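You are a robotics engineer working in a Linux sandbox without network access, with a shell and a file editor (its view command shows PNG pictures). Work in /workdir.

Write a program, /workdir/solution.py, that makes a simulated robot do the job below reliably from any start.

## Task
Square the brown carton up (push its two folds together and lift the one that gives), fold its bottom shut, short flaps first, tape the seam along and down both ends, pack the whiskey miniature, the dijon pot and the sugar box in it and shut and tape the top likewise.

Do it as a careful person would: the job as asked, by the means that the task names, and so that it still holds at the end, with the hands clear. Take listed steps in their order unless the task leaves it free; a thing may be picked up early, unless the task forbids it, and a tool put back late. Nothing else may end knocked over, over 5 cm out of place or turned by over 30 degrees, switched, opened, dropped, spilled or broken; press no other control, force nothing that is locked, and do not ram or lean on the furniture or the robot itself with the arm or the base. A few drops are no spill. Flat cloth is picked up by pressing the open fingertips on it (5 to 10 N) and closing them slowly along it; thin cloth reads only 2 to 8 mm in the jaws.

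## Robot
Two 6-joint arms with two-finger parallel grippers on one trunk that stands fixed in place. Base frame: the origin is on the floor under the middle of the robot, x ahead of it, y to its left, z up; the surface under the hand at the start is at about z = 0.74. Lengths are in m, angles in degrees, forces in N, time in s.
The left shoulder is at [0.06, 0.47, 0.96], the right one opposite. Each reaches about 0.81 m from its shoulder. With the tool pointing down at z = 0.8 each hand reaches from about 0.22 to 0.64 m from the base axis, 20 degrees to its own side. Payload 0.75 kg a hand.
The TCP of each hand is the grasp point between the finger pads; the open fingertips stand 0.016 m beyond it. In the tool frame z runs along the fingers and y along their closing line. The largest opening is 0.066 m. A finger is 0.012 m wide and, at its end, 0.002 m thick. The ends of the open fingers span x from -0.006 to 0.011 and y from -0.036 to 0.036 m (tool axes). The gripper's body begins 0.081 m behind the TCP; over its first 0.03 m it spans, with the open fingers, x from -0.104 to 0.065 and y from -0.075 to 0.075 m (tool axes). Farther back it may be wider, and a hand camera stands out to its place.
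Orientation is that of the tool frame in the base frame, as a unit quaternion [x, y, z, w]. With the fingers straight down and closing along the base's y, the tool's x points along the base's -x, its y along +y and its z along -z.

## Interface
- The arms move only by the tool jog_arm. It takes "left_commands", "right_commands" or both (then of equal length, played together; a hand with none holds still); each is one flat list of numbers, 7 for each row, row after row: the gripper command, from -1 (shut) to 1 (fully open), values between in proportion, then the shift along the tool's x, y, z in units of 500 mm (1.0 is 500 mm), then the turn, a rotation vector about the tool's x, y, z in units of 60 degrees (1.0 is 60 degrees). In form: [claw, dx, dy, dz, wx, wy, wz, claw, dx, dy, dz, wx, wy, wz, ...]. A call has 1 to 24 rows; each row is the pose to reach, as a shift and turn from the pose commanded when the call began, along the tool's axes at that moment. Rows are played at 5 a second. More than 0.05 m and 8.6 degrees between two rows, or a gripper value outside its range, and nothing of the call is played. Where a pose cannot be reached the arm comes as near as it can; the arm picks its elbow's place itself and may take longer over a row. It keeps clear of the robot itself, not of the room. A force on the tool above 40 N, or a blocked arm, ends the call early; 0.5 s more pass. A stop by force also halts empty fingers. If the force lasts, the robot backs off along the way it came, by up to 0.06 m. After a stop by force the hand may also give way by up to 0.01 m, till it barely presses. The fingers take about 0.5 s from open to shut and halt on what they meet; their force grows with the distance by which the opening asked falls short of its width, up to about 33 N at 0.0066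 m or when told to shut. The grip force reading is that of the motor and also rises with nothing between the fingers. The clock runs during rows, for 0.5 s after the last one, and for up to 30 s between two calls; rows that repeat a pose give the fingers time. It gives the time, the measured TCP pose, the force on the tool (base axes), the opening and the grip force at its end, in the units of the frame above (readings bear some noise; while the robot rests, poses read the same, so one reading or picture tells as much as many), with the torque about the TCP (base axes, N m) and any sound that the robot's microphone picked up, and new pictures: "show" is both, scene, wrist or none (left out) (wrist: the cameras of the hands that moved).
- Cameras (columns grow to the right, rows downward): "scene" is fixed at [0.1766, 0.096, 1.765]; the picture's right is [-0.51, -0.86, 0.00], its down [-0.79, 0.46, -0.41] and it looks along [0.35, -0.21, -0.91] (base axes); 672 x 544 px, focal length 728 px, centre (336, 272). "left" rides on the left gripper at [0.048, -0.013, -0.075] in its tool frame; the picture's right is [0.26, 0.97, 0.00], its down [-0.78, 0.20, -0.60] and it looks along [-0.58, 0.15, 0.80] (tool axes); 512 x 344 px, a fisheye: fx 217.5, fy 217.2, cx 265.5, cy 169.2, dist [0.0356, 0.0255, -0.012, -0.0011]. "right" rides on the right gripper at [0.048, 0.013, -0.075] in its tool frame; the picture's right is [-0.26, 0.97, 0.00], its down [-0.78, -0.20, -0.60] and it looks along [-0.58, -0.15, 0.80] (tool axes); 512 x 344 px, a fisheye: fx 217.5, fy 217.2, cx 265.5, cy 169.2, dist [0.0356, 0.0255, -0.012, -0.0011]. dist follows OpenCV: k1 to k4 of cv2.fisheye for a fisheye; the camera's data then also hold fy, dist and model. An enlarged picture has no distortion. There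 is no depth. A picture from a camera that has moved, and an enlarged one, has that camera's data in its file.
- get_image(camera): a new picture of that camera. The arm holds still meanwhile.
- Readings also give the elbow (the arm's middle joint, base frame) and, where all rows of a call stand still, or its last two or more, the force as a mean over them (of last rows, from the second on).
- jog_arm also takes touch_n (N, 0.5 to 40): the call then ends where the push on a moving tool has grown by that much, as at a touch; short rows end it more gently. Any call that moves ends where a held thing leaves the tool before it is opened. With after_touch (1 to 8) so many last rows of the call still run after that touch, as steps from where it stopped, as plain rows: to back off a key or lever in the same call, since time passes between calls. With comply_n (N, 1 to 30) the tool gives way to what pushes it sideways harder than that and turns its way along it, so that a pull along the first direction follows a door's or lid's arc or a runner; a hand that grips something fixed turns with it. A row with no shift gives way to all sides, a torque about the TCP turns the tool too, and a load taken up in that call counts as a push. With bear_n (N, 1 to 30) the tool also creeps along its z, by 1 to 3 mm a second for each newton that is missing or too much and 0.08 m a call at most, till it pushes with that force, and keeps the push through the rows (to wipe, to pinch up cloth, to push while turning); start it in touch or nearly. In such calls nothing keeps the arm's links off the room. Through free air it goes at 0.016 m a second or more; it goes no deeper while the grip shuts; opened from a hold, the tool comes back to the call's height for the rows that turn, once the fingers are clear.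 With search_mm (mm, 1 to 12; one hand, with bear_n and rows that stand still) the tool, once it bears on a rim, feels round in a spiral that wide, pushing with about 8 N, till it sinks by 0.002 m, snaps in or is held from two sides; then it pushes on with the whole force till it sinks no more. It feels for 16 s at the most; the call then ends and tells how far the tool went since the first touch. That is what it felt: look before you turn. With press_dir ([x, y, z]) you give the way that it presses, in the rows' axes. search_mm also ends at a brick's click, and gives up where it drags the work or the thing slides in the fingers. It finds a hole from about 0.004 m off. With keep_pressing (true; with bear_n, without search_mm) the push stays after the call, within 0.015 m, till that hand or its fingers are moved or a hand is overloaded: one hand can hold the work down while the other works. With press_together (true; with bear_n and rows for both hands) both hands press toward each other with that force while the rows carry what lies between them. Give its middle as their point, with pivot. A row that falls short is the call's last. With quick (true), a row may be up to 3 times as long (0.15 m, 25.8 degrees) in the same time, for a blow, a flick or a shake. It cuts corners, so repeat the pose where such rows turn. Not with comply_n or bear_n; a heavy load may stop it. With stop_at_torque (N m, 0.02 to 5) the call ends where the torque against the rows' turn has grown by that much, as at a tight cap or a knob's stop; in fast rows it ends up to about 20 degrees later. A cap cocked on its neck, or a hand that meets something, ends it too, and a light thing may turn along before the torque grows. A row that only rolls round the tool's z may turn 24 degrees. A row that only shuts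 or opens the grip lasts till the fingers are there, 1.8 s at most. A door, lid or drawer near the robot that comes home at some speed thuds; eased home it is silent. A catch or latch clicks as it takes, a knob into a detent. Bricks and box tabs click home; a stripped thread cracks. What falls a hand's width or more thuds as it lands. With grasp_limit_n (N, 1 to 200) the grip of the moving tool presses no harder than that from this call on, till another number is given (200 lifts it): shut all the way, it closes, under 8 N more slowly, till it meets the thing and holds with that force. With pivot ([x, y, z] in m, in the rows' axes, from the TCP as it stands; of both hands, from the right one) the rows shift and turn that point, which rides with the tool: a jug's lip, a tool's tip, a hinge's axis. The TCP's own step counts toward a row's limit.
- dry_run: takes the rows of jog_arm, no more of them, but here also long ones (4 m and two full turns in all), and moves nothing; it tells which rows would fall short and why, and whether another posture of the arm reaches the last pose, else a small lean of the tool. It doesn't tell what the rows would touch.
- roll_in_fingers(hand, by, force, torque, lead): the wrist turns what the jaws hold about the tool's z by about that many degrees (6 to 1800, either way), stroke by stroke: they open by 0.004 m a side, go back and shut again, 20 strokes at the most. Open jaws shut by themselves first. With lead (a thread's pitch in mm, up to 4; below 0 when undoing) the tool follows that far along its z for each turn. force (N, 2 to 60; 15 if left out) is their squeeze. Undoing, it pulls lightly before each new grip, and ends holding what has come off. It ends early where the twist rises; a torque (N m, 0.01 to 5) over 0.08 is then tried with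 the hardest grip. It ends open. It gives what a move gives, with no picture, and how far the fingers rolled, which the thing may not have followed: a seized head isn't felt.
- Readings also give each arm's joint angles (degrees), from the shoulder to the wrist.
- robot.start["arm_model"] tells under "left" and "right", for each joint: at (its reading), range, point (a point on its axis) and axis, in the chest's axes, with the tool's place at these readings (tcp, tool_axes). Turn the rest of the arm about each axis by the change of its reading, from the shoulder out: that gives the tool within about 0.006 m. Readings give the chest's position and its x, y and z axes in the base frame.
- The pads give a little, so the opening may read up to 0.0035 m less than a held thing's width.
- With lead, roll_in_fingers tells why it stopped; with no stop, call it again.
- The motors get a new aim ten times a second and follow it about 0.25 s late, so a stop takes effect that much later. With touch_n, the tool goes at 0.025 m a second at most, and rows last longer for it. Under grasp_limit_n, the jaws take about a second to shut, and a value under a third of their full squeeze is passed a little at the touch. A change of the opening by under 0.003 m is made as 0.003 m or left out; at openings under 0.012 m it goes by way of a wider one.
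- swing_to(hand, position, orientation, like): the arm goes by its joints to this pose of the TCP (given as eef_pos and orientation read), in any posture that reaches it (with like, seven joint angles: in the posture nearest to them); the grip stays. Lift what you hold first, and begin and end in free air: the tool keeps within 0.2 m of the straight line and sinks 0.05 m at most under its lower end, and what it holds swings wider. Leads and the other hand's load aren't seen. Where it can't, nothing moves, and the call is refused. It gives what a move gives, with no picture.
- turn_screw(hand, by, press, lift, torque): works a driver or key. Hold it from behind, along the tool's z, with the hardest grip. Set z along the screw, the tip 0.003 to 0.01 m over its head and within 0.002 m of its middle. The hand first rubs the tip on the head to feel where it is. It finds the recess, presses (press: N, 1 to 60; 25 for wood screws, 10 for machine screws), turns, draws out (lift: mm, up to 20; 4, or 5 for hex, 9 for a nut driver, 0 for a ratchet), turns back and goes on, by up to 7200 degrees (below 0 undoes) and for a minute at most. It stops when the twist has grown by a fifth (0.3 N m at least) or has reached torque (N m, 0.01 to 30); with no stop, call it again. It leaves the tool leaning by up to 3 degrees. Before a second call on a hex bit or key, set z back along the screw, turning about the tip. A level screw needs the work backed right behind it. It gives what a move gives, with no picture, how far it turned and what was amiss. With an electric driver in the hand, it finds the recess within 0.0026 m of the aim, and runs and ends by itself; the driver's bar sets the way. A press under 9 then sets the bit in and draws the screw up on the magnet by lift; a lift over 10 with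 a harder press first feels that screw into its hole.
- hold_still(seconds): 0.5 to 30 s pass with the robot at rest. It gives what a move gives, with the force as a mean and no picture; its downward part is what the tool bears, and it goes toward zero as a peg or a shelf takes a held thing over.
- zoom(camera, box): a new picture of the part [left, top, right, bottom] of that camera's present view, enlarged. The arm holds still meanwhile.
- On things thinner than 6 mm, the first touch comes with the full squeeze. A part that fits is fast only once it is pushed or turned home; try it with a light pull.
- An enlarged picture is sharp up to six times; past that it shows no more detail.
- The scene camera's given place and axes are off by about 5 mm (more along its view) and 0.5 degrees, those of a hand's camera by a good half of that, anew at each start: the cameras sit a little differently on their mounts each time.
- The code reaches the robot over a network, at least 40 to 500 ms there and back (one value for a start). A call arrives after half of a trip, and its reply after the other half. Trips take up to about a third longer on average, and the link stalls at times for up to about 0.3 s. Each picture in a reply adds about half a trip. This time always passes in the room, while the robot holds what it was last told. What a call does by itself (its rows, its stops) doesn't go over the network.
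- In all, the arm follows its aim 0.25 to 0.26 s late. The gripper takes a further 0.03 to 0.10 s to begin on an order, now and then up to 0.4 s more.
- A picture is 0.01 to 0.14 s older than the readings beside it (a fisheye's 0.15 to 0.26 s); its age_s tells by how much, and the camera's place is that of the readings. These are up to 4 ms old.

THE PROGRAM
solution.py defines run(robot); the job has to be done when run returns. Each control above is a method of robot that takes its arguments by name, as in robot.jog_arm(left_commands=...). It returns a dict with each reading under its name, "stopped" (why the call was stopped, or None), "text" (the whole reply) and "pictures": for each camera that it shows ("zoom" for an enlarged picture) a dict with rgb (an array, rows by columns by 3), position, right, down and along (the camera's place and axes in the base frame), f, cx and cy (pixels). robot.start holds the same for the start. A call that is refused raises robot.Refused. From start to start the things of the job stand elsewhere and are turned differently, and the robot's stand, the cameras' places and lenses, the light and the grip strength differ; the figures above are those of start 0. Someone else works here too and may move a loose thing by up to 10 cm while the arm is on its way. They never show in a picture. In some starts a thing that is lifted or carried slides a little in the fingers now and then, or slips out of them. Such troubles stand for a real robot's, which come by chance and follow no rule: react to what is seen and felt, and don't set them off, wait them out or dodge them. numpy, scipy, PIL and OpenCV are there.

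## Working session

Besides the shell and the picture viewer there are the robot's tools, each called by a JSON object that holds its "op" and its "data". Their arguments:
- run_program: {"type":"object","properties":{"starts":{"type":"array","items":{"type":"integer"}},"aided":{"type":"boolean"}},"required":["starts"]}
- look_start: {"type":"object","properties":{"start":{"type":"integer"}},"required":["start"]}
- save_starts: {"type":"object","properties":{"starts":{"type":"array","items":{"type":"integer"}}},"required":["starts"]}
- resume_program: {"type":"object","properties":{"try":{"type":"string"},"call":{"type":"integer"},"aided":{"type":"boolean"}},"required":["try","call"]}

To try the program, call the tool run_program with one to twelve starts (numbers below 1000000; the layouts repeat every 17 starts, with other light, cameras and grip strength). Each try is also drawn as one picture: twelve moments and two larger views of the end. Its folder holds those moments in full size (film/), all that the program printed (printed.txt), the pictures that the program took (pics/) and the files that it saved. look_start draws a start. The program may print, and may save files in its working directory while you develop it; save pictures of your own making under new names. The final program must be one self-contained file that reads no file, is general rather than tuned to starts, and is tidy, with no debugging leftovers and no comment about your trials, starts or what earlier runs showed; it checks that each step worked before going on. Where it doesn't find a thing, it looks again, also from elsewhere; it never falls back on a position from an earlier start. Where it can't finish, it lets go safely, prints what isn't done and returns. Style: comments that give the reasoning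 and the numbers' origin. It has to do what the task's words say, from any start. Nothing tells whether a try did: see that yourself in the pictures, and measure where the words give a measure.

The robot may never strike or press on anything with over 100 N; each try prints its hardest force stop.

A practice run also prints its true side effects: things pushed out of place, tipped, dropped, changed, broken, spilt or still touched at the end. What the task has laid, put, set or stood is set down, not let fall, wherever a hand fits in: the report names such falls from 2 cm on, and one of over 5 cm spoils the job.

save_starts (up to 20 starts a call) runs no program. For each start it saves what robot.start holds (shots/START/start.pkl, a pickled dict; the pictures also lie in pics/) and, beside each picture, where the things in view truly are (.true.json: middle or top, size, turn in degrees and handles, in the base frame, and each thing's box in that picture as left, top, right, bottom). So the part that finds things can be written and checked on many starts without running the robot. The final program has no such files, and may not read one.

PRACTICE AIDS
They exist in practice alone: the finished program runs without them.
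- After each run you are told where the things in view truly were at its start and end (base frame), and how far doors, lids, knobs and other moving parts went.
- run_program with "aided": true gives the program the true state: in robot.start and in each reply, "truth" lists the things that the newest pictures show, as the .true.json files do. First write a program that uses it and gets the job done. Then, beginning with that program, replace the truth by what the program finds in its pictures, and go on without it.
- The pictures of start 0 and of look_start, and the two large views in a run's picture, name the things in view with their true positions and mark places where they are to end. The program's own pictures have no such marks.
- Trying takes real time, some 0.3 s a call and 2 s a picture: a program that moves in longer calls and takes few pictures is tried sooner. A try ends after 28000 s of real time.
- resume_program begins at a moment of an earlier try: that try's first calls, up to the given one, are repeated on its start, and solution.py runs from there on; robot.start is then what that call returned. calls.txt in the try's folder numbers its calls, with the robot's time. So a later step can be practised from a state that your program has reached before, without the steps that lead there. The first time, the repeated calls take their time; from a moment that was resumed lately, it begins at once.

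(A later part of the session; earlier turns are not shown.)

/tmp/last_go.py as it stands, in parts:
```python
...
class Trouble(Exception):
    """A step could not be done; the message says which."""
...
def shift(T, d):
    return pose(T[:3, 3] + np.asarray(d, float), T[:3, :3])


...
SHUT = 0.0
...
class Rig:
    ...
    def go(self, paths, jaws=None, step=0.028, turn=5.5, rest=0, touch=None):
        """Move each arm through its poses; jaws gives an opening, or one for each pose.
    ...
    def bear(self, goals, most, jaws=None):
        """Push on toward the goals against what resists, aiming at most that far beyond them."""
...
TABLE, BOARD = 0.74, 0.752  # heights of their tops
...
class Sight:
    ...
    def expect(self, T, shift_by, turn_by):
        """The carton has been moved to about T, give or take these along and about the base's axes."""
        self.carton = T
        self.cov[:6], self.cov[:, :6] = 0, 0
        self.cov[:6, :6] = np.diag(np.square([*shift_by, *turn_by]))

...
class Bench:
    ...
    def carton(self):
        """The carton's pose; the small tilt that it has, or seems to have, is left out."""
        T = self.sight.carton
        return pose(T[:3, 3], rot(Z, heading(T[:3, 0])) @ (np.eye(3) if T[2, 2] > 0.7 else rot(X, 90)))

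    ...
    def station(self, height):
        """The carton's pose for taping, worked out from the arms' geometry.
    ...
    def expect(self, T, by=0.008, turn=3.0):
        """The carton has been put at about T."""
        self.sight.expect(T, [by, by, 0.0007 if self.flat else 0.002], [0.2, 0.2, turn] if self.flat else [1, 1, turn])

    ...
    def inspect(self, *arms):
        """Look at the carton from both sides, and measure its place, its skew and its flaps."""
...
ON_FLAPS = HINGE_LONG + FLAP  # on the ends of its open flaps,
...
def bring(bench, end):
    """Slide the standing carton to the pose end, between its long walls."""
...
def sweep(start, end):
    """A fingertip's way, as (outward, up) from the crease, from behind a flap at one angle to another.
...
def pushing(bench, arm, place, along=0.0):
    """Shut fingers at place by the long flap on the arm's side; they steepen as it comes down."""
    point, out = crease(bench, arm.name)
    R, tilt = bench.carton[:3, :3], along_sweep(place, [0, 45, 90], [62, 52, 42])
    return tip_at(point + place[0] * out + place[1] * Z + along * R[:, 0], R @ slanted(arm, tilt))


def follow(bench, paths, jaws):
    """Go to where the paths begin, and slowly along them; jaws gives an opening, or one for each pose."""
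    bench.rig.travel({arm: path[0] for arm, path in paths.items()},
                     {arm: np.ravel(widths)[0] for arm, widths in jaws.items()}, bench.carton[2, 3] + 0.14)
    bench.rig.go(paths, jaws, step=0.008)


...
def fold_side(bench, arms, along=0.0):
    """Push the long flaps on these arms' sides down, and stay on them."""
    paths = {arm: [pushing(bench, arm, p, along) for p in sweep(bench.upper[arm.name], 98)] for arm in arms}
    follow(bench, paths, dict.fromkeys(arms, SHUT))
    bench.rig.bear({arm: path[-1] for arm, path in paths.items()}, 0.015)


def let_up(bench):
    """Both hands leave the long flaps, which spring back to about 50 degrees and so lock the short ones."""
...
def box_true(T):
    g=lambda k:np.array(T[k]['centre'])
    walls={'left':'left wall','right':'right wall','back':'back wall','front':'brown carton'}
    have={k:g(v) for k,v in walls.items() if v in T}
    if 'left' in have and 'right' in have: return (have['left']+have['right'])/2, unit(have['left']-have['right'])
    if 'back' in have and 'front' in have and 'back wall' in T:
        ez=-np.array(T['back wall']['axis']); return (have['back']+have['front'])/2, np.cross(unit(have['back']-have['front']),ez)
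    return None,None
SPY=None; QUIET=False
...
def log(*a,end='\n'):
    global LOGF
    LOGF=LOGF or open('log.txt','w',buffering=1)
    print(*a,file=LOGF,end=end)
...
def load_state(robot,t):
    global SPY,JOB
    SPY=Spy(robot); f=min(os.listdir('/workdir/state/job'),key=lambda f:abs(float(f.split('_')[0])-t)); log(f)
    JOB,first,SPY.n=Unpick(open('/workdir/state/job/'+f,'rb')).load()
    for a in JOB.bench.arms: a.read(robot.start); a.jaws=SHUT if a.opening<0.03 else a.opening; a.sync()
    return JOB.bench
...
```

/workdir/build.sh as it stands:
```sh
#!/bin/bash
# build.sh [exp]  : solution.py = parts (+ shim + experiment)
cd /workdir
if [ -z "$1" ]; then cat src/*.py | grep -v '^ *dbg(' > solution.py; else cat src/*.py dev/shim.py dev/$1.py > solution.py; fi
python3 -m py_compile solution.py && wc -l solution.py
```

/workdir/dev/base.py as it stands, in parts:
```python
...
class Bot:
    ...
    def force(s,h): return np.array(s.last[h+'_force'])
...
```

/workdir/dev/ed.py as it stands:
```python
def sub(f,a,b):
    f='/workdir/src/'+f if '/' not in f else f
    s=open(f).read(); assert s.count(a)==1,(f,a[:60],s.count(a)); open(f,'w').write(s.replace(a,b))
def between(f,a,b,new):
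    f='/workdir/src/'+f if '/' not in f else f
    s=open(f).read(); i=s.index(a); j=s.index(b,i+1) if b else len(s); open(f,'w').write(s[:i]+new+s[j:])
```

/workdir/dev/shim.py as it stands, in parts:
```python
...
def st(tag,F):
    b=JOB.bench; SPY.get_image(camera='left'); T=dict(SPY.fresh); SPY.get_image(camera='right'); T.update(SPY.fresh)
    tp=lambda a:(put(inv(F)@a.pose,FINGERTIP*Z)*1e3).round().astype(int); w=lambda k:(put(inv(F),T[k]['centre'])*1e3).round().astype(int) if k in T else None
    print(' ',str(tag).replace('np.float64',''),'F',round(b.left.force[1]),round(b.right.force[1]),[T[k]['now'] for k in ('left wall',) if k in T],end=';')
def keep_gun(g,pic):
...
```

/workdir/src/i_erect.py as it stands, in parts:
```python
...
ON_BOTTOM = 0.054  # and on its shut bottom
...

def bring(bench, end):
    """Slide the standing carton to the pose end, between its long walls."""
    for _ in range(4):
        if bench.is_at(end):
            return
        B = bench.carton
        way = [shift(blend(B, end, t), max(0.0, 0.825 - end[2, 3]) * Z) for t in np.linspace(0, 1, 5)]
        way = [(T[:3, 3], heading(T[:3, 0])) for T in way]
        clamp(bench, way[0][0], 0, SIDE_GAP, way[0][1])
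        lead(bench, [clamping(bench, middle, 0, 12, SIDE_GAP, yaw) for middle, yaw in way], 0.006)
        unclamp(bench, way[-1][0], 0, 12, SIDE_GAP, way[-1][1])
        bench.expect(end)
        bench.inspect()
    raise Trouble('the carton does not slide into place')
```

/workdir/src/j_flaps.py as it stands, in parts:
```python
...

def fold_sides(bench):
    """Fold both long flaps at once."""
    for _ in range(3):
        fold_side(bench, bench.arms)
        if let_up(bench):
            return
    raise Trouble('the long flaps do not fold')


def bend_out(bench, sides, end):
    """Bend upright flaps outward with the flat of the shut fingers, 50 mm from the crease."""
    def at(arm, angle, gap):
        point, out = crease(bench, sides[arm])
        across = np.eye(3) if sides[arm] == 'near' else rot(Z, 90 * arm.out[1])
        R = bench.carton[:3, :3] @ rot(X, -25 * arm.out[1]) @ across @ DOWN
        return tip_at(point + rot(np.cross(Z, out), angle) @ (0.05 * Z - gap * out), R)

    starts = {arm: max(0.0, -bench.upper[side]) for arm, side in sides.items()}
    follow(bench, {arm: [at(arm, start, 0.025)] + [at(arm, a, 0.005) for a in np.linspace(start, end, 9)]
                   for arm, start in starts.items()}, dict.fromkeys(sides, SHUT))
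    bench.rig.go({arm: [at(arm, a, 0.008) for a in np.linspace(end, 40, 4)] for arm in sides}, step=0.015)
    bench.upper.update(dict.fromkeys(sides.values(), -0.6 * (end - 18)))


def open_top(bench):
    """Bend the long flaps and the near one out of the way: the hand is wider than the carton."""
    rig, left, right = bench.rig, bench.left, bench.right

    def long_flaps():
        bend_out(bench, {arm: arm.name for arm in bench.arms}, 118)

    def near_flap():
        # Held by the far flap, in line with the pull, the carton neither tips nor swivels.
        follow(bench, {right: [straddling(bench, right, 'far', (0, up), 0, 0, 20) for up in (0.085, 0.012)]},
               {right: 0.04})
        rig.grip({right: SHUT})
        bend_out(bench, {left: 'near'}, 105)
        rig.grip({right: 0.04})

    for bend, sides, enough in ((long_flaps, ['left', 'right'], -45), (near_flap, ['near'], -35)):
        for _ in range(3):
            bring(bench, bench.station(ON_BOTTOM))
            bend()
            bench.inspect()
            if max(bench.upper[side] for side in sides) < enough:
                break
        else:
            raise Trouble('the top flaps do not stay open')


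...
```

View /workdir/v/a.png

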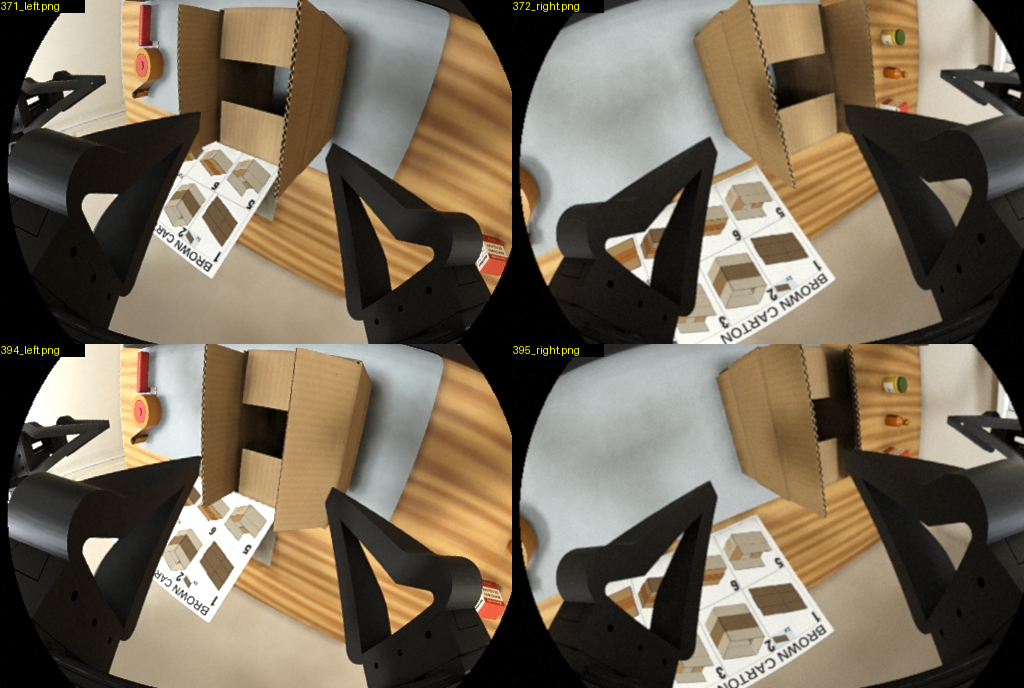

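```bash
cd /workdir && cat src/k_tape.py
```

```text
# ---------------------------------------------------------------------------
# The tape gun, in the right hand
# ---------------------------------------------------------------------------

class Gun:
    GRIP = pose([-0.2, 0.0345, -0.003], DOWN)  # the hand on the handle, next to the frame
    HANDLE_WIDTH = 0.021
    MIDDLE = np.array([-0.14, 0.04, 0.0])
    ROLLER = 0.012  # its radius with the tape on it
    UPRIGHT = np.column_stack([-Z, X, -Y])  # roller down, tape roll away from the robot

    def __init__(self, bench):
        self.bench, self.rig, self.sight, self.arm = bench, bench.rig, bench.sight, bench.right
        self.home = None       # where it lay at first
        self.hand = self.GRIP  # the hand's pose in the gun's frame

    def find(self):
        """Look down on the gun from close by; where it seems to be, where it lay, then all over the right of the bench."""
        middle = self.MIDDLE
        found = find_gun(self.sight.picture('scene'))
        places = [put(found[0], middle)] if found and found[1] > 0.4 else []
        places += [] if self.home is None else [put(self.home, middle)]
        places += [put(self.bench.board, [x, y, 0.03]) for y in (-0.31, -0.45, -0.17) for x in (0, -0.12, 0.12)]
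        for place in places:
            for _ in range(3):
                self.rig.travel({self.arm: self.arm.viewing(place, 0.28 * Z - 0.05 * X)}, {self.arm: OPEN})
                T, quality = find_gun(self.sight.picture('right')) or (None, 0)
                if quality < 0.5:
                    break
                if norm((put(T, middle) - place)[:2]) < 0.05:
                    return T
                place = put(T, middle)
        raise Trouble('the tape gun is not to be found')

    def rising(self, lying):
        """The hand's way from the lying gun to the upright one.

        Lifted level, the gun would swivel in the fingers; so it is raised about its nose,
        which stays on the board till the gun hangs steeply, and swung round on it.
        """
        nose, turn = lying[:2, 3], heading(lying[:3, 0])
        spot = np.array([0.4, -0.44])  # ahead of the shoulder, where the wrist can point at the carton
        stages = [(nose, turn, up) for up in (0, 5, 10, 20)]
        stages += [(nose + t * (spot - nose), turn + t * (-90 - turn), min(40, 28 + 40 * t))
                   for t in np.linspace(0, 1, 10)]
        stages += [(spot, -90, up) for up in range(45, 91, 5)]
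        return [pose([*p, BOARD + GUN_HALF_WIDTH * cos(up) + self.ROLLER * sin(up) + max(0, up - 70) * 0.0015],
                     rot(Z, t) @ rot(Y, up)) @ self.GRIP for p, t, up in stages]

    def seize(self, T):
        """Grip the handle with the hand at T; False if it is not there."""
        arm, rig = self.arm, self.rig
        rig.travel({arm: shift(T, 0.05 * Z)}, {arm: 0.05}, Goods.LOW)
        if rig.feel(arm, T, 12, 0.004) < 0.004:
            rig.grip({arm: SHUT})
            if abs(arm.opening - self.HANDLE_WIDTH) < 0.004:
                arm.holding, self.hand = 'tape gun', self.GRIP
                return True
        self.release(OPEN)
        return False

    def release(self, jaws=0.05):
        self.arm.holding = None
        self.rig.grip({self.arm: jaws})
        self.rig.by({self.arm: 0.08 * Z})

    def slew(self, lying):
        """Drag a gun that has fallen the wrong way round back toward its usual heading, about its middle."""
        turn = heading(lying[:3, 0]) % 360
        by = np.clip((0 if turn < 145 else 290) - turn, -110, 110)
        start, end = put(lying, self.MIDDLE), np.array([self.bench.board[0, 3], -0.34, lying[2, 3]])
        # The hand takes it whichever way round leaves its wrist the room to turn.
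        grip = self.GRIP @ pose(R=rot(Z, 180 * (abs(wrap(turn + by / 2 - 15)) > 90)))
        if self.seize(lying @ grip):
            self.rig.go({self.arm: [shift(about(lying, start, Z, t * by), t * (end - start)) @ pose(R=rot(Y, up)) @ grip
                                    for t, up in zip([0, *np.linspace(0, 1, 12), 1], [5] * 13 + [1])]}, step=0.015)
            self.release()

    def take(self):
        for _ in range(6):
            T = self.find()
            way = self.rising(T)
            if not -100 < heading(T[:3, 0]) < 30:
                self.slew(T)
            elif self.seize(way[0]):
                self.home = T if self.home is None else self.home
                self.rig.go({self.arm: way}, step=0.015)
                return self.rig.by({self.arm: 0.08 * Z})
        raise Trouble('the hand does not get hold of the tape gun')

    def is_raised(self):
        return bool(self.arm.holding) and (self.arm.goal @ inv(self.hand))[2, 0] < -0.6

    def put_back(self):
        arm, rig = self.arm, self.rig
        way = [shift(T, 0.004 * Z) for T in self.rising(self.home)[::-1]]
        rig.go({arm: [shift(way[0], (arm.goal - way[0])[2, 3] * Z), shift(way[0], 0.01 * Z)]})
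        rig.go({arm: way}, step=0.015)
        self.release()

    def recover(self):
        """Bring the gun back to its place after it has slipped out of the fingers."""
        for _ in range(4):
            self.arm.holding = None
            self.rig.grip({self.arm: OPEN})
            self.rig.by({self.arm: -0.05 * self.arm.goal[:3, 2], self.bench.left: 0.05 * Z})
            self.bench.rest()
            try:
                self.take()
                return self.put_back()
            except Slipped:
                continue
        raise Trouble('the tape gun keeps slipping out of the fingers')

    def measure(self):
        """See how far the gun has swivelled sideways in the fingers.

        The left hand, which holds the flaps down, looks right along the seam at the tape over the roller.
        """
        T, grip = self.arm.pose @ inv(self.hand), self.hand[:3, 3]
        profile = cross_section(self.sight.picture('left'), put(T, -0.025 * X), T[:3, 0], T[:3, 2])
        # Red over blue: the tape's logarithm is 0.7 or more above that of anything behind it.
        band = np.convolve(profile[:, 0] - profile[:, 2], [-1 / 12] * 6 + [1 / 24] * 24 + [-1 / 12] * 6, 'valid')
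        aside = 0.002 * (band.argmax() - (len(band) - 1) / 2)
        dbg('gun', round(band.max(), 2), round(aside * 1e3))
        if band.max() > 0.35:
            self.hand = about(self.hand, grip, Y, np.degrees(aside / (-0.025 - grip[0])))

    def at(self, top, u, w, slant, pry=0):
        """The hand's pose that has the roller u along the seam and w over the top, the handle slanting ahead.

        The roller is pressed sideways by turning the hand on by pry, which forces the jaws apart.
        """
        T = top @ pose([u, 0, w], rot(Y, -slant) @ self.UPRIGHT) @ self.hand
        return about(T, T[:3, 3], top[:3, 1], pry)

    def move(self, top, *stages):
        """Through the air, by these (u, w, slant)."""
        self.rig.reach({self.arm: [self.at(top, *stage) for stage in stages]}, step=0.01)

    def roll(self, top, *stages):
        """On the carton, by these (u, w, slant, pry)."""
        self.rig.go({self.arm: [self.at(top, *stage) for stage in stages]}, step=0.005, turn=2.5)

    def press(self, top, u, w, slant, torque):
        """Pry the roller against an end wall till the twist has grown by torque; returns the angle."""
        free = self.arm.torque
        for pry in np.sign(u) * np.arange(17, 36, 3):
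            self.roll(top, (u, w, slant, pry))
            if abs((self.arm.torque - free) @ top[:3, 1]) > torque:
                break
        return pry

    def settle(self, top):
        """With the roller bearing on the top, the hand's height tells how far the gun has slid down."""
        slid = (inv(top) @ self.arm.pose @ inv(self.hand))[2, 3] - self.ROLLER
        self.hand = shift(self.hand, -max(slid, 0) * X)
        return slid


def hold_seam(bench, top):
    """The open left hand presses both long flaps down at the near end, a fingertip on each."""
    def at(w):
        return top @ tip_at([-0.065, 0, w], rot(Y, -40) @ DOWN)

    bench.rig.travel({bench.left: at(0.058)}, {bench.left: OPEN}, top[2, 3] + 0.07)
    # The flaps push back with about 15 N, and the tilted hand gives 20 mm to that.
    bench.rig.go({bench.left: at(-0.018)}, step=0.006)


def hold_aside(bench, top):
    """Once the tape holds the flaps, the left hand makes way and steadies the carton beside the seam."""
    def at(w):
        return top @ tip_at([0.02, 0.052, w], slanted(bench.left, 54))

    rig, left = bench.rig, bench.left
    rig.by({left: 0.04 * Z}, step=0.008)
    rig.go({left: [shift(left.goal, 0.1 * Y + 0.02 * Z), shift(at(0.04), 0.03 * Y), at(0.02)]}, {left: SHUT})
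    rig.go({left: at(-0.02)}, step=0.006)


def lay_strip(bench, gun, far_rips):
    """One strip: up the far end, along the seam and down the near end.

    The tape sticks where the roller presses with 4 N or more, and rips off the roll audibly for every
    25 mm of that. far_rips is how many rips the far end is still owed; what it is owed afterwards is returned.
    """
    rig, top = bench.rig, bench.top
    end = LONG + CARD / 2 + gun.ROLLER  # where the roller touches an end wall
    bench.rest(bench.left)
    over = gun.at(top, end + 0.02, 0.04, 12)
    rig.reach({gun.arm: [shift(gun.arm.goal, max(0, (over - gun.arm.goal)[2, 3]) * Z), shift(over, -0.12 * Y), over]})
    hold_seam(bench, top)
    gun.measure()

    for torque in (1.1, 1.3, 1.5):
        if far_rips > 0:
            gun.move(top, (end + 0.02, 0.03, 10), (end + 0.02, -0.056, 10))
            before = rig.heard['rip']
            pry = gun.press(top, end - 0.008, -0.054, 8, torque)
            gun.roll(top, (end - 0.008, -0.004, 8, pry), (end + 0.004, 0.0, 6))
            far_rips -= rig.heard['rip'] - before

    # The flaps' ends make a notch that would catch the roller. So it hops over, lands and rolls back to the edge.
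    # At a slant of 3 degrees, the push along the handle and the tape's drag balance about the grip.
    gun.move(top, (end + 0.004, 0.04, 3), (0.07, 0.04, 3))
    gun.measure()
    gun.roll(top, (0.07, 0.03, 3), (0.07, 0.0, 3))
    if gun.settle(top) > -0.006:
        # Aiming 20 mm too low presses with about 10 N.
        gun.roll(top, (0.07, -0.008, 3), (0.088, -0.008, 3), (0.025, -0.008, 3))
        hold_aside(bench, top)
        gun.roll(top, (-0.085, -0.008, 3), (-0.1, -0.004, 3), (-end, 0.004, 3), (-end - 0.022, 0.008, 5))
        # The blade is 22 mm behind the roller; it clears the edge only from a slant of 38 degrees on.
        gun.move(top, (-end - 0.022, 0.008, 40), (-end - 0.015, -0.021, 50))
        pry = gun.press(top, -end + 0.006, -0.021, 50, 0.9)
        gun.roll(top, (-end + 0.006, -0.05, 50, pry))
        # Righting the gun brings the blade against the tape.
        gun.roll(top, (-end + 0.006, -0.04, 20, pry))
        gun.roll(top, (-end - 0.04, -0.02, 20), (-end - 0.04, 0.02, 15))
        gun.roll(top, (-end - 0.02, 0.06, 10))
    rig.go({gun.arm: shift(gun.at(top, -0.05, 0.06, 5), -0.2 * Y)})
    rig.by({bench.left: 0.05 * Z + 0.02 * Y})
    return far_rips


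def cross_section(pic, point, along, across):
    """The logarithms of the colours on a line across a band, every 2 mm up to 80 mm from the point."""
    grid = np.linspace(-0.008, 0.008, 9)[:, None, None] * along + np.linspace(-0.08, 0.08, 81)[:, None] * across
    patch = cv2.remap(pic['rgb'], project(pic, point + grid).astype(np.float32), None, cv2.INTER_LINEAR)
    return np.median(np.log(patch + 8.0), 0)


def tape_shows(pic, point, along, across):
    """Does a band as wide as the tape (48 mm) stand out in colour from the card on both its sides?"""
    profile, contrast = cross_section(pic, point, along, across), 0.0
    for k in range(34, 47):
        band, one, other = (np.median(profile[k + a:k + b], 0) for a, b in ((-10, 11), (-20, -13), (14, 21)))
        way = unit(2 * band - one - other + 1e-9)
        contrast = max(contrast, min((band - one) @ way, (band - other) @ way))
    dbg('t',round(contrast,2))
    # Tape gives 0.2 to 1, bare card under 0.1.
    return contrast > 0.15


def is_taped(bench):
    """Look at the seam and the near end. The far end is out of the cameras' reach; it is checked by ear."""
    arm, top = bench.right, bench.top
    bench.rig.travel({arm: arm.viewing(put(top, -0.04 * X), [-0.15, -0.06, 0.17], 20)}, {arm: OPEN}, top[2, 3] + 0.07)
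    pic = bench.sight.picture(arm.name)
    along, across = top[:3, 0], top[:3, 1]
    return all([tape_shows(pic, put(top, u * X), along, across) for u in np.linspace(-0.086, 0.086, 8)]
               + [tape_shows(pic, put(top, [-LONG - CARD / 2, 0, w]), Z, across) for w in (-0.018, -0.04)])


def tape_seam(bench, gun):
    far_rips = 2
    for _ in range(5):
        bring(bench, bench.station(bench.carton[2, 3] - BOARD))
        try:
            gun.take()
            far_rips = lay_strip(bench, gun, far_rips)
            gun.put_back()
        except Slipped as why:
            print(f'Picking it up again: {why}.')
            gun.recover()
        bench.upper.update(left=90.0, right=90.0)
        bench.inspect()
        # A flap that the tape does not hold stands at about 45 degrees.
        if min(bench.upper['left'], bench.upper['right']) > 60:
            bench.upper.update(dict.fromkeys(SIDE_OF, 90.0))
            if far_rips <= 0 and is_taped(bench):
                return
    raise Trouble('the tape does not stick all along')
```

```bash
cd /workdir && cat > dev/exp.py <<'E'
def fine(tag):
    SPY.get_image(camera='scene'); log(tag,{k:t.get('now') for k,t in SPY.fresh.items() if 'bottom' in k or 'left wall' in k}, JOB.bench.left.force.round(), JOB.bench.right.force.round(), box_true(SPY.fresh)[0])
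def run(robot):
    b=load_state(robot,511); rig=b.rig
    fine('before')
    fold_side(b,b.arms); fine('both')
    let_up(b)
    bring(b,b.station(ON_FLAPS))
    fine('brought')
    l,r=b.left,b.right
    way=[pushing(b,r,p) for p in sweep(b.upper['right'],98)]
    follow(b,{r:way[:4]},{r:SHUT}); fine('backing')
    fold_side(b,[l]); fine('left down')
    for T in way[4:]:
        rig.go({r:T},step=0.008); fine('r')
    rig.bear({r:way[-1]},0.015); fine('end')
    let_up(b)
E
./build.sh exp
```

```text
2372 solution.py
```

{"op": "resume_program", "data": {"try": "111_start6", "call": 335, "aided": true}}

```text
start 6: the program ran to its end; ended at 584 s after 70 calls; force stops 0; side effects: none; picture: runs/112_start6/film.png
truly, at the start (base frame, m): brown carton middle [0.403, -0.232, 0.754], turned -91.0 degrees; whiskey miniature middle [0.273, -0.007, 0.792], turned -127.0 degrees; brown carton inside top [0.358, -0.231, 0.825], turned -91.0 degrees; dijon pot middle [0.397, 0.154, 0.785], turned 68.0 degrees; sugar box middle [0.425, -0.04, 0.791], turned 97.0 degrees; brown carton back wall middle [0.4, -0.372, 0.763], turned to 178.0 degrees (shut 90.0, open 0.0); brown carton back top flap middle [0.487, -0.373, 0.763], turned to 0.0 degrees (shut 90.0, open 0.0); brown carton back bottom flap middle [0.314, -0.37, 0.763], turned to 0.0 degrees (shut 90.0, open 0.0); brown carton left wall middle [0.403, -0.202, 0.76], turned to 2.0 degrees (shut 90.0, open 0.0); grey packing board middle [0.352, -0.238, 0.746], turned -91.0 degrees; brown carton front top flap middle [0.489, -0.233, 0.754], turned to 0.0 degrees (shut 90.0, open 0.0); brown carton front bottom flap middle [0.316, -0.23, 0.754], turned to 0.0 degrees (shut 90.0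, open 0.0); brown carton left top flap middle [0.486, -0.203, 0.76], turned to 0.0 degrees (shut 90.0, open 0.0); brown carton left bottom flap middle [0.321, -0.2, 0.76], turned to 0.0 degrees (shut 90.0, open 0.0); carton leaflet middle [0.657, -0.265, 0.873], turned -90.0 degrees; red tape gun middle [0.346, -0.553, 0.781], turned -1.0 degrees
truly, at the end (base frame, m): brown carton middle [0.358, -0.11, 0.873], turned 4.0 degrees; whiskey miniature middle [0.431, 0.462, 0.78], turned -128.0 degrees; brown carton inside top [0.353, -0.038, 0.918], turned 4.0 degrees; dijon pot middle [0.314, 0.46, 0.773], turned 68.0 degrees; sugar box middle [0.551, 0.457, 0.779], turned 99.0 degrees; brown carton back bottom flap middle [0.357, 0.005, 0.946], turned to 53.2 degrees (shut 90.0, open 0.0); brown carton front bottom flap middle [0.356, -0.082, 0.946], turned to 52.9 degrees (shut 90.0, open 0.0); brown carton left bottom flap middle [0.29, -0.044, 0.92], turned to 90.4 degrees (shut 90.0, open 0.0); brown carton right bottom flap middle [0.422, -0.032, 0.921], turned to 89.3 degrees (shut 90.0, open 0.0); brown carton back wall middle [0.355, 0.034, 0.873], turned to 92.8 degrees (shut 90.0, open 0.0); brown carton left wall middle [0.255, -0.044, 0.873], turned to 87.2 degrees (shut 90.0, open 0.0); brown carton back top flap middle [0.355, 0.033, 0.787], turned to 1.2 degrees (shut 90.0, open 0.0); brown carton front top flap middle [0.358, -0.11, 0.787], turned to 0.7 degrees (shut 90.0, open 0.0); brown carton left top flap middle [0.255, -0.044, 0.791], turned to 0.0 degrees (shut 90.0, open 0.0); grey packing board middle [0.352, -0.238, 0.746], turned -91.0 degrees; carton leaflet middle [0.657, -0.265, 0.873], turned -90.0 degrees
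truly, parts that move: brown carton back wall turns from 90 (shut) to 0 (open) degrees: 178 at the start, 45 to 178 on the way, 92.8 at the end; brown carton back top flap turns from 90 (shut) to 0 (open) degrees: 0 at the start, -0.6 to 2.6 on the way, 1.2 at the end; brown carton back bottom flap turns from 90 (shut) to 0 (open) degrees: 0 at the start, -1.5 to 90.4 on the way, 53.2 at the end; brown carton left wall turns from 90 (shut) to 0 (open) degrees: 2 at the start, 2 to 135 on the way, 87.2 at the end; brown carton front top flap turns from 90 (shut) to 0 (open) degrees: 0 at the start, -0.5 to 3.4 on the way, 0.7 at the end; brown carton front bottom flap turns from 90 (shut) to 0 (open) degrees: 0 at the start, -1.5 to 90.4 on the way, 52.9 at the end; brown carton left top flap turns from 90 (shut) to 0 (open) degrees: 0 at the start, 0 to 0 on the way, 0 at the end; brown carton left bottom flap turns from 90 (shut) to 0 (open) degrees: 0 at the start, 0 to 162.4 on the way, 90.4 at the end
```

```bash
cd /workdir && sed -E 's/np.float64//g; s/ (flap|bottom)//g' runs/112_start6/log.txt | cut -c1-200
```

```text
510.6_0.3610_-0.1718.pkl
before {'back': -1.4, 'front': -0.1, 'right': 89.2, 'left': 90.4, 'left wall': 87.2} [-6.  4. -2.] [6. 5. 1.] [ 0.365 -0.043  0.873]
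both {'front': 90.4, 'back': 90.4, 'right': 90.4, 'left': 90.4, 'left wall': 87.2} [ 7. -4. 13.] [ 6.  5. 17.] [ 0.363 -0.036  0.873]
  inspect l0.81 r0.82 s0.84 skew 3 [88, 88, 51, 51] # 358 true [ 0.356 -0.038  0.873] yaw 1.2 err [ 3.  4. -1.] 3.0 backB=51 backT=0 backW=93 frontB=51 frontT=1 leftB=90 leftT=0 leftW=87 rightB=90
brought {'back': 50.8, 'front': 51.4, 'right': 89.6, 'left': 90.4, 'left wall': 87.2} [10. -9.  6.] [6. 6. 0.] [ 0.355 -0.038  0.873]
backing {'front': 51.4, 'left': 90.4, 'back': 50.8, 'right': 89.6, 'left wall': 87.2} [ 6. -5.  2.] [-7. -6. -0.] [ 0.355 -0.038  0.873]
left down {'back': 90.3, 'front': 51.4, 'right': 90.0, 'left': 90.4, 'left wall': 87.2} [-0.  0. 14.] [-2. -3.  2.] [ 0.356 -0.037  0.873]
r {'back': 90.3, 'front': 51.4, 'right': 90.0, 'left': 90.4, 'left wall': 87.2} [-1.  1. 13.] [-7. -7.  0.] [ 0.356 -0.037  0.873]
r {'back': 90.3, 'front': 51.5, 'right': 90.0, 'left': 90.4, 'left wall': 87.2} [-0.  0. 13.] [-7. -8.  1.] [ 0.356 -0.037  0.873]
r {'back': 90.3, 'front': 60.8, 'right': 90.0, 'left': 90.4, 'left wall': 87.2} [-1.  0. 14.] [-7. -8.  2.] [ 0.356 -0.037  0.873]
r {'back': 90.3, 'front': 68.7, 'right': 90.0, 'left': 90.4, 'left wall': 87.2} [-1.  1. 13.] [-5. -8.  3.] [ 0.356 -0.037  0.873]
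r {'front': 75.7, 'back': 90.3, 'right': 90.0, 'left': 90.4, 'left wall': 87.2} [-0.  0. 12.] [-6. -7.  4.] [ 0.356 -0.037  0.873]
r {'front': 83.8, 'back': 90.4, 'right': 90.0, 'left': 90.4, 'left wall': 87.2} [-0.  1. 13.] [-7. -8.  3.] [ 0.356 -0.037  0.873]
r {'front': 90.3, 'back': 90.3, 'right': 90.0, 'left': 90.4, 'left wall': 87.2} [ 0.  2. 12.] [ 3.  1. 11.] [ 0.357 -0.037  0.873]
end {'front': 90.4, 'back': 90.4, 'right': 90.4, 'left': 90.4, 'left wall': 87.3} [-0. -1. 12.] [ 3.  7. 21.] [ 0.357 -0.037  0.873]
  inspect l0.81 r0.84 s0.86 skew 3 [88, 88, 54, 54] # 405 true [ 0.356 -0.038  0.873] yaw 1.2 err [ 3.  4. -1.] 3.1 backB=53 backT=1 backW=93 frontB=53 frontT=1 leftB=90 leftT=0 leftW=87 rightB=89
```

```bash
cd /workdir && python3 - <<'E'
import sys; sys.path.insert(0,'dev')
from ed import *
between('src/j_flaps.py','def fold_sides(bench):','def bend_out','''def fold_sides(bench):
    """Fold both long flaps at once, so that each push backs the other."""
    for _ in range(3):
        bring(bench)
        given = [arm for arm in bench.arms if bench.upper[arm.name] > 35]
        if len(given) == 1:
            # The carton would slide before the stiffer flap gives, so it is first pinned down by the other.
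            fold_side(bench, given)
        fold_side(bench, [arm for arm in bench.arms if [arm] != given])
        if let_up(bench):
            return
    raise Trouble('the long flaps do not fold')


''')
sub('src/j_flaps.py',"            bring(bench, bench.station(ON_BOTTOM))\n","            bring(bench)\n")
sub('src/j_flaps.py',"    bring(bench, bench.station(ON_BOTTOM))\n","    bring(bench)\n")
sub('src/k_tape.py',"bring(bench, bench.station(bench.carton[2, 3] - BOARD))","bring(bench)")
sub('src/i_erect.py','''def bring(bench, end):
    """Slide the standing carton to the pose end, between its long walls."""
''','''def bring(bench):
    """Slide the standing carton back to its station, between its long walls."""
    end = bench.station(bench.carton[2, 3] - BOARD)
''')
E
cat dev/ed.py; sed -n '/^def fold_sides/,/^def bend_out/p' src/j_flaps.py
cat > dev/exp.py <<'E'
def fine(tag):
    SPY.get_image(camera='scene'); log(tag,{k:t.get('now') for k,t in SPY.fresh.items() if 'bottom' in k or 'left wall' in k}, JOB.bench.left.force.round(), JOB.bench.right.force.round(), box_true(SPY.fresh)[0])
_fs=fold_side
def fold_side(*a,**k):
    _fs(*a,**k); fine('side')
def run(robot):
    b=load_state(robot,511); rig=b.rig
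    b.upper.update(left=48); b.expect(shift(b.carton,0.045*Y),0.02); b.inspect()
    fine('before')
    fold_sides(b)
E
./build.sh exp
```

```text
def sub(f,a,b):
    f='/workdir/src/'+f if '/' not in f else f
    s=open(f).read(); assert s.count(a)==1,(f,a[:60],s.count(a)); open(f,'w').write(s.replace(a,b))
def between(f,a,b,new):
    f='/workdir/src/'+f if '/' not in f else f
    s=open(f).read(); i=s.index(a); j=s.index(b,i+1) if b else len(s); open(f,'w').write(s[:i]+new+s[j:])
def fold_sides(bench):
    """Fold both long flaps at once, so that each push backs the other."""
    for _ in range(3):
        bring(bench)
        given = [arm for arm in bench.arms if bench.upper[arm.name] > 35]
        if len(given) == 1:
            # The carton would slide before the stiffer flap gives, so it is first pinned down by the other.
            fold_side(bench, given)
        fold_side(bench, [arm for arm in bench.arms if [arm] != given])
        if let_up(bench):
            return
    raise Trouble('the long flaps do not fold')


def bend_out(bench, sides, end):
2371 solution.py
```

{"op": "resume_program", "data": {"try": "111_start6", "call": 356, "aided": true}}

```text
start 6: the program ran to its end; ended at 630 s after 63 calls; force stops 0; side effects: none; picture: runs/113_start6/film.png
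truly, at the start (base frame, m): brown carton middle [0.403, -0.232, 0.754], turned -91.0 degrees; whiskey miniature middle [0.273, -0.007, 0.792], turned -127.0 degrees; brown carton inside top [0.358, -0.231, 0.825], turned -91.0 degrees; dijon pot middle [0.397, 0.154, 0.785], turned 68.0 degrees; sugar box middle [0.425, -0.04, 0.791], turned 97.0 degrees; brown carton back wall middle [0.4, -0.372, 0.763], turned to 178.0 degrees (shut 90.0, open 0.0); brown carton back top flap middle [0.487, -0.373, 0.763], turned to 0.0 degrees (shut 90.0, open 0.0); brown carton back bottom flap middle [0.314, -0.37, 0.763], turned to 0.0 degrees (shut 90.0, open 0.0); brown carton left wall middle [0.403, -0.202, 0.76], turned to 2.0 degrees (shut 90.0, open 0.0); grey packing board middle [0.352, -0.238, 0.746], turned -91.0 degrees; brown carton front top flap middle [0.489, -0.233, 0.754], turned to 0.0 degrees (shut 90.0, open 0.0); brown carton front bottom flap middle [0.316, -0.23, 0.754], turned to 0.0 degrees (shut 90.0, open 0.0); brown carton left top flap middle [0.486, -0.203, 0.76], turned to 0.0 degrees (shut 90.0, open 0.0); brown carton left bottom flap middle [0.321, -0.2, 0.76], turned to 0.0 degrees (shut 90.0, open 0.0); carton leaflet middle [0.657, -0.265, 0.873], turned -90.0 degrees; red tape gun middle [0.346, -0.553, 0.781], turned -1.0 degrees
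truly, at the end (base frame, m): brown carton middle [0.364, -0.124, 0.873], turned 4.0 degrees; whiskey miniature middle [0.431, 0.462, 0.78], turned -128.0 degrees; brown carton inside top [0.36, -0.053, 0.918], turned 4.0 degrees; dijon pot middle [0.314, 0.46, 0.773], turned 68.0 degrees; sugar box middle [0.551, 0.457, 0.779], turned 99.0 degrees; brown carton front bottom flap middle [0.363, -0.097, 0.946], turned to 51.5 degrees (shut 90.0, open 0.0); brown carton back bottom flap middle [0.364, -0.009, 0.945], turned to 53.2 degrees (shut 90.0, open 0.0); brown carton left bottom flap middle [0.297, -0.058, 0.92], turned to 90.4 degrees (shut 90.0, open 0.0); brown carton right bottom flap middle [0.429, -0.047, 0.92], turned to 90.3 degrees (shut 90.0, open 0.0); brown carton back wall middle [0.362, 0.019, 0.873], turned to 92.8 degrees (shut 90.0, open 0.0); brown carton left wall middle [0.261, -0.059, 0.873], turned to 87.2 degrees (shut 90.0, open 0.0); brown carton front top flap middle [0.364, -0.124, 0.787], turned to 0.1 degrees (shut 90.0, open 0.0); brown carton back top flap middle [0.362, 0.019, 0.787], turned to 0.8 degrees (shut 90.0, open 0.0); brown carton left top flap middle [0.261, -0.059, 0.791], turned to 0.0 degrees (shut 90.0, open 0.0); grey packing board middle [0.352, -0.238, 0.746], turned -91.0 degrees; carton leaflet middle [0.657, -0.265, 0.873], turned -90.0 degrees
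truly, parts that move: brown carton back wall turns from 90 (shut) to 0 (open) degrees: 178 at the start, 92.8 to 178 on the way, 92.8 at the end; brown carton back top flap turns from 90 (shut) to 0 (open) degrees: 0 at the start, 0 to 10.3 on the way, 0.8 at the end; brown carton back bottom flap turns from 90 (shut) to 0 (open) degrees: 0 at the start, -1.4 to 90.4 on the way, 53.2 at the end; brown carton left wall turns from 90 (shut) to 0 (open) degrees: 2 at the start, 2 to 87.2 on the way, 87.2 at the end; brown carton front top flap turns from 90 (shut) to 0 (open) degrees: 0 at the start, -3 to 1.5 on the way, 0.1 at the end; brown carton front bottom flap turns from 90 (shut) to 0 (open) degrees: 0 at the start, -0.1 to 90.4 on the way, 51.5 at the end; brown carton left top flap turns from 90 (shut) to 0 (open) degrees: 0 at the start, 0 to 0 on the way, 0 at the end; brown carton left bottom flap turns from 90 (shut) to 0 (open) degrees: 0 at the start, 0 to 90.4 on the way, 90.4 at the end
```

```bash
cd /workdir && sed -E 's/np.float64//g; s/ (flap|bottom)//g' runs/113_start6/log.txt | cut -c1-200
```

```text
510.6_0.3610_-0.1718.pkl
  inspect l0.84 r0.78 s0.80 skew 3 [90, 90, 45, 3] # 344 true [0.358 0.004 0.873] yaw -0.4 err [ 3.  5. -1.] 3.2 backB=46 backT=2 backW=93 frontB=2 frontT=-0 leftB=90 leftT=0 leftW=87 rightB=90
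before {'front': 2.3, 'back': 45.6, 'right': 89.6, 'left': 90.4, 'left wall': 87.2} [ 7. -5.  5.] [-2. -3. -2.] [0.357 0.004 0.873]
  inspect l0.82 r0.80 s0.85 skew 3 [90, 90, 45, 3] # 367 true [ 0.367 -0.055  0.873] yaw 3.9 err [ 2.  5. -1.] 0.5 backB=46 backT=0 backW=93 frontB=2 frontT=2 leftB=90 leftT=0 leftW=87 rightB=90 right
side {'back': 90.4, 'right': 90.0, 'left': 90.4, 'front': 2.2, 'left wall': 87.2} [ 7. -9. 16.] [-1. -1. -1.] [ 0.367 -0.053  0.873]
side {'front': 90.4, 'back': 90.4, 'right': 90.3, 'left': 90.4, 'left wall': 87.2} [ 4. -1. 16.] [10.  3. 16.] [ 0.367 -0.05   0.873]
  inspect l0.82 r0.84 s0.88 skew 3 [88, 88, 54, 51] # 398 true [ 0.363 -0.052  0.873] yaw 0.8 err [ 3.  4. -0.] 3.2 backB=53 backT=1 backW=93 frontB=52 frontT=0 leftB=90 leftT=0 leftW=87 rightB=90
```

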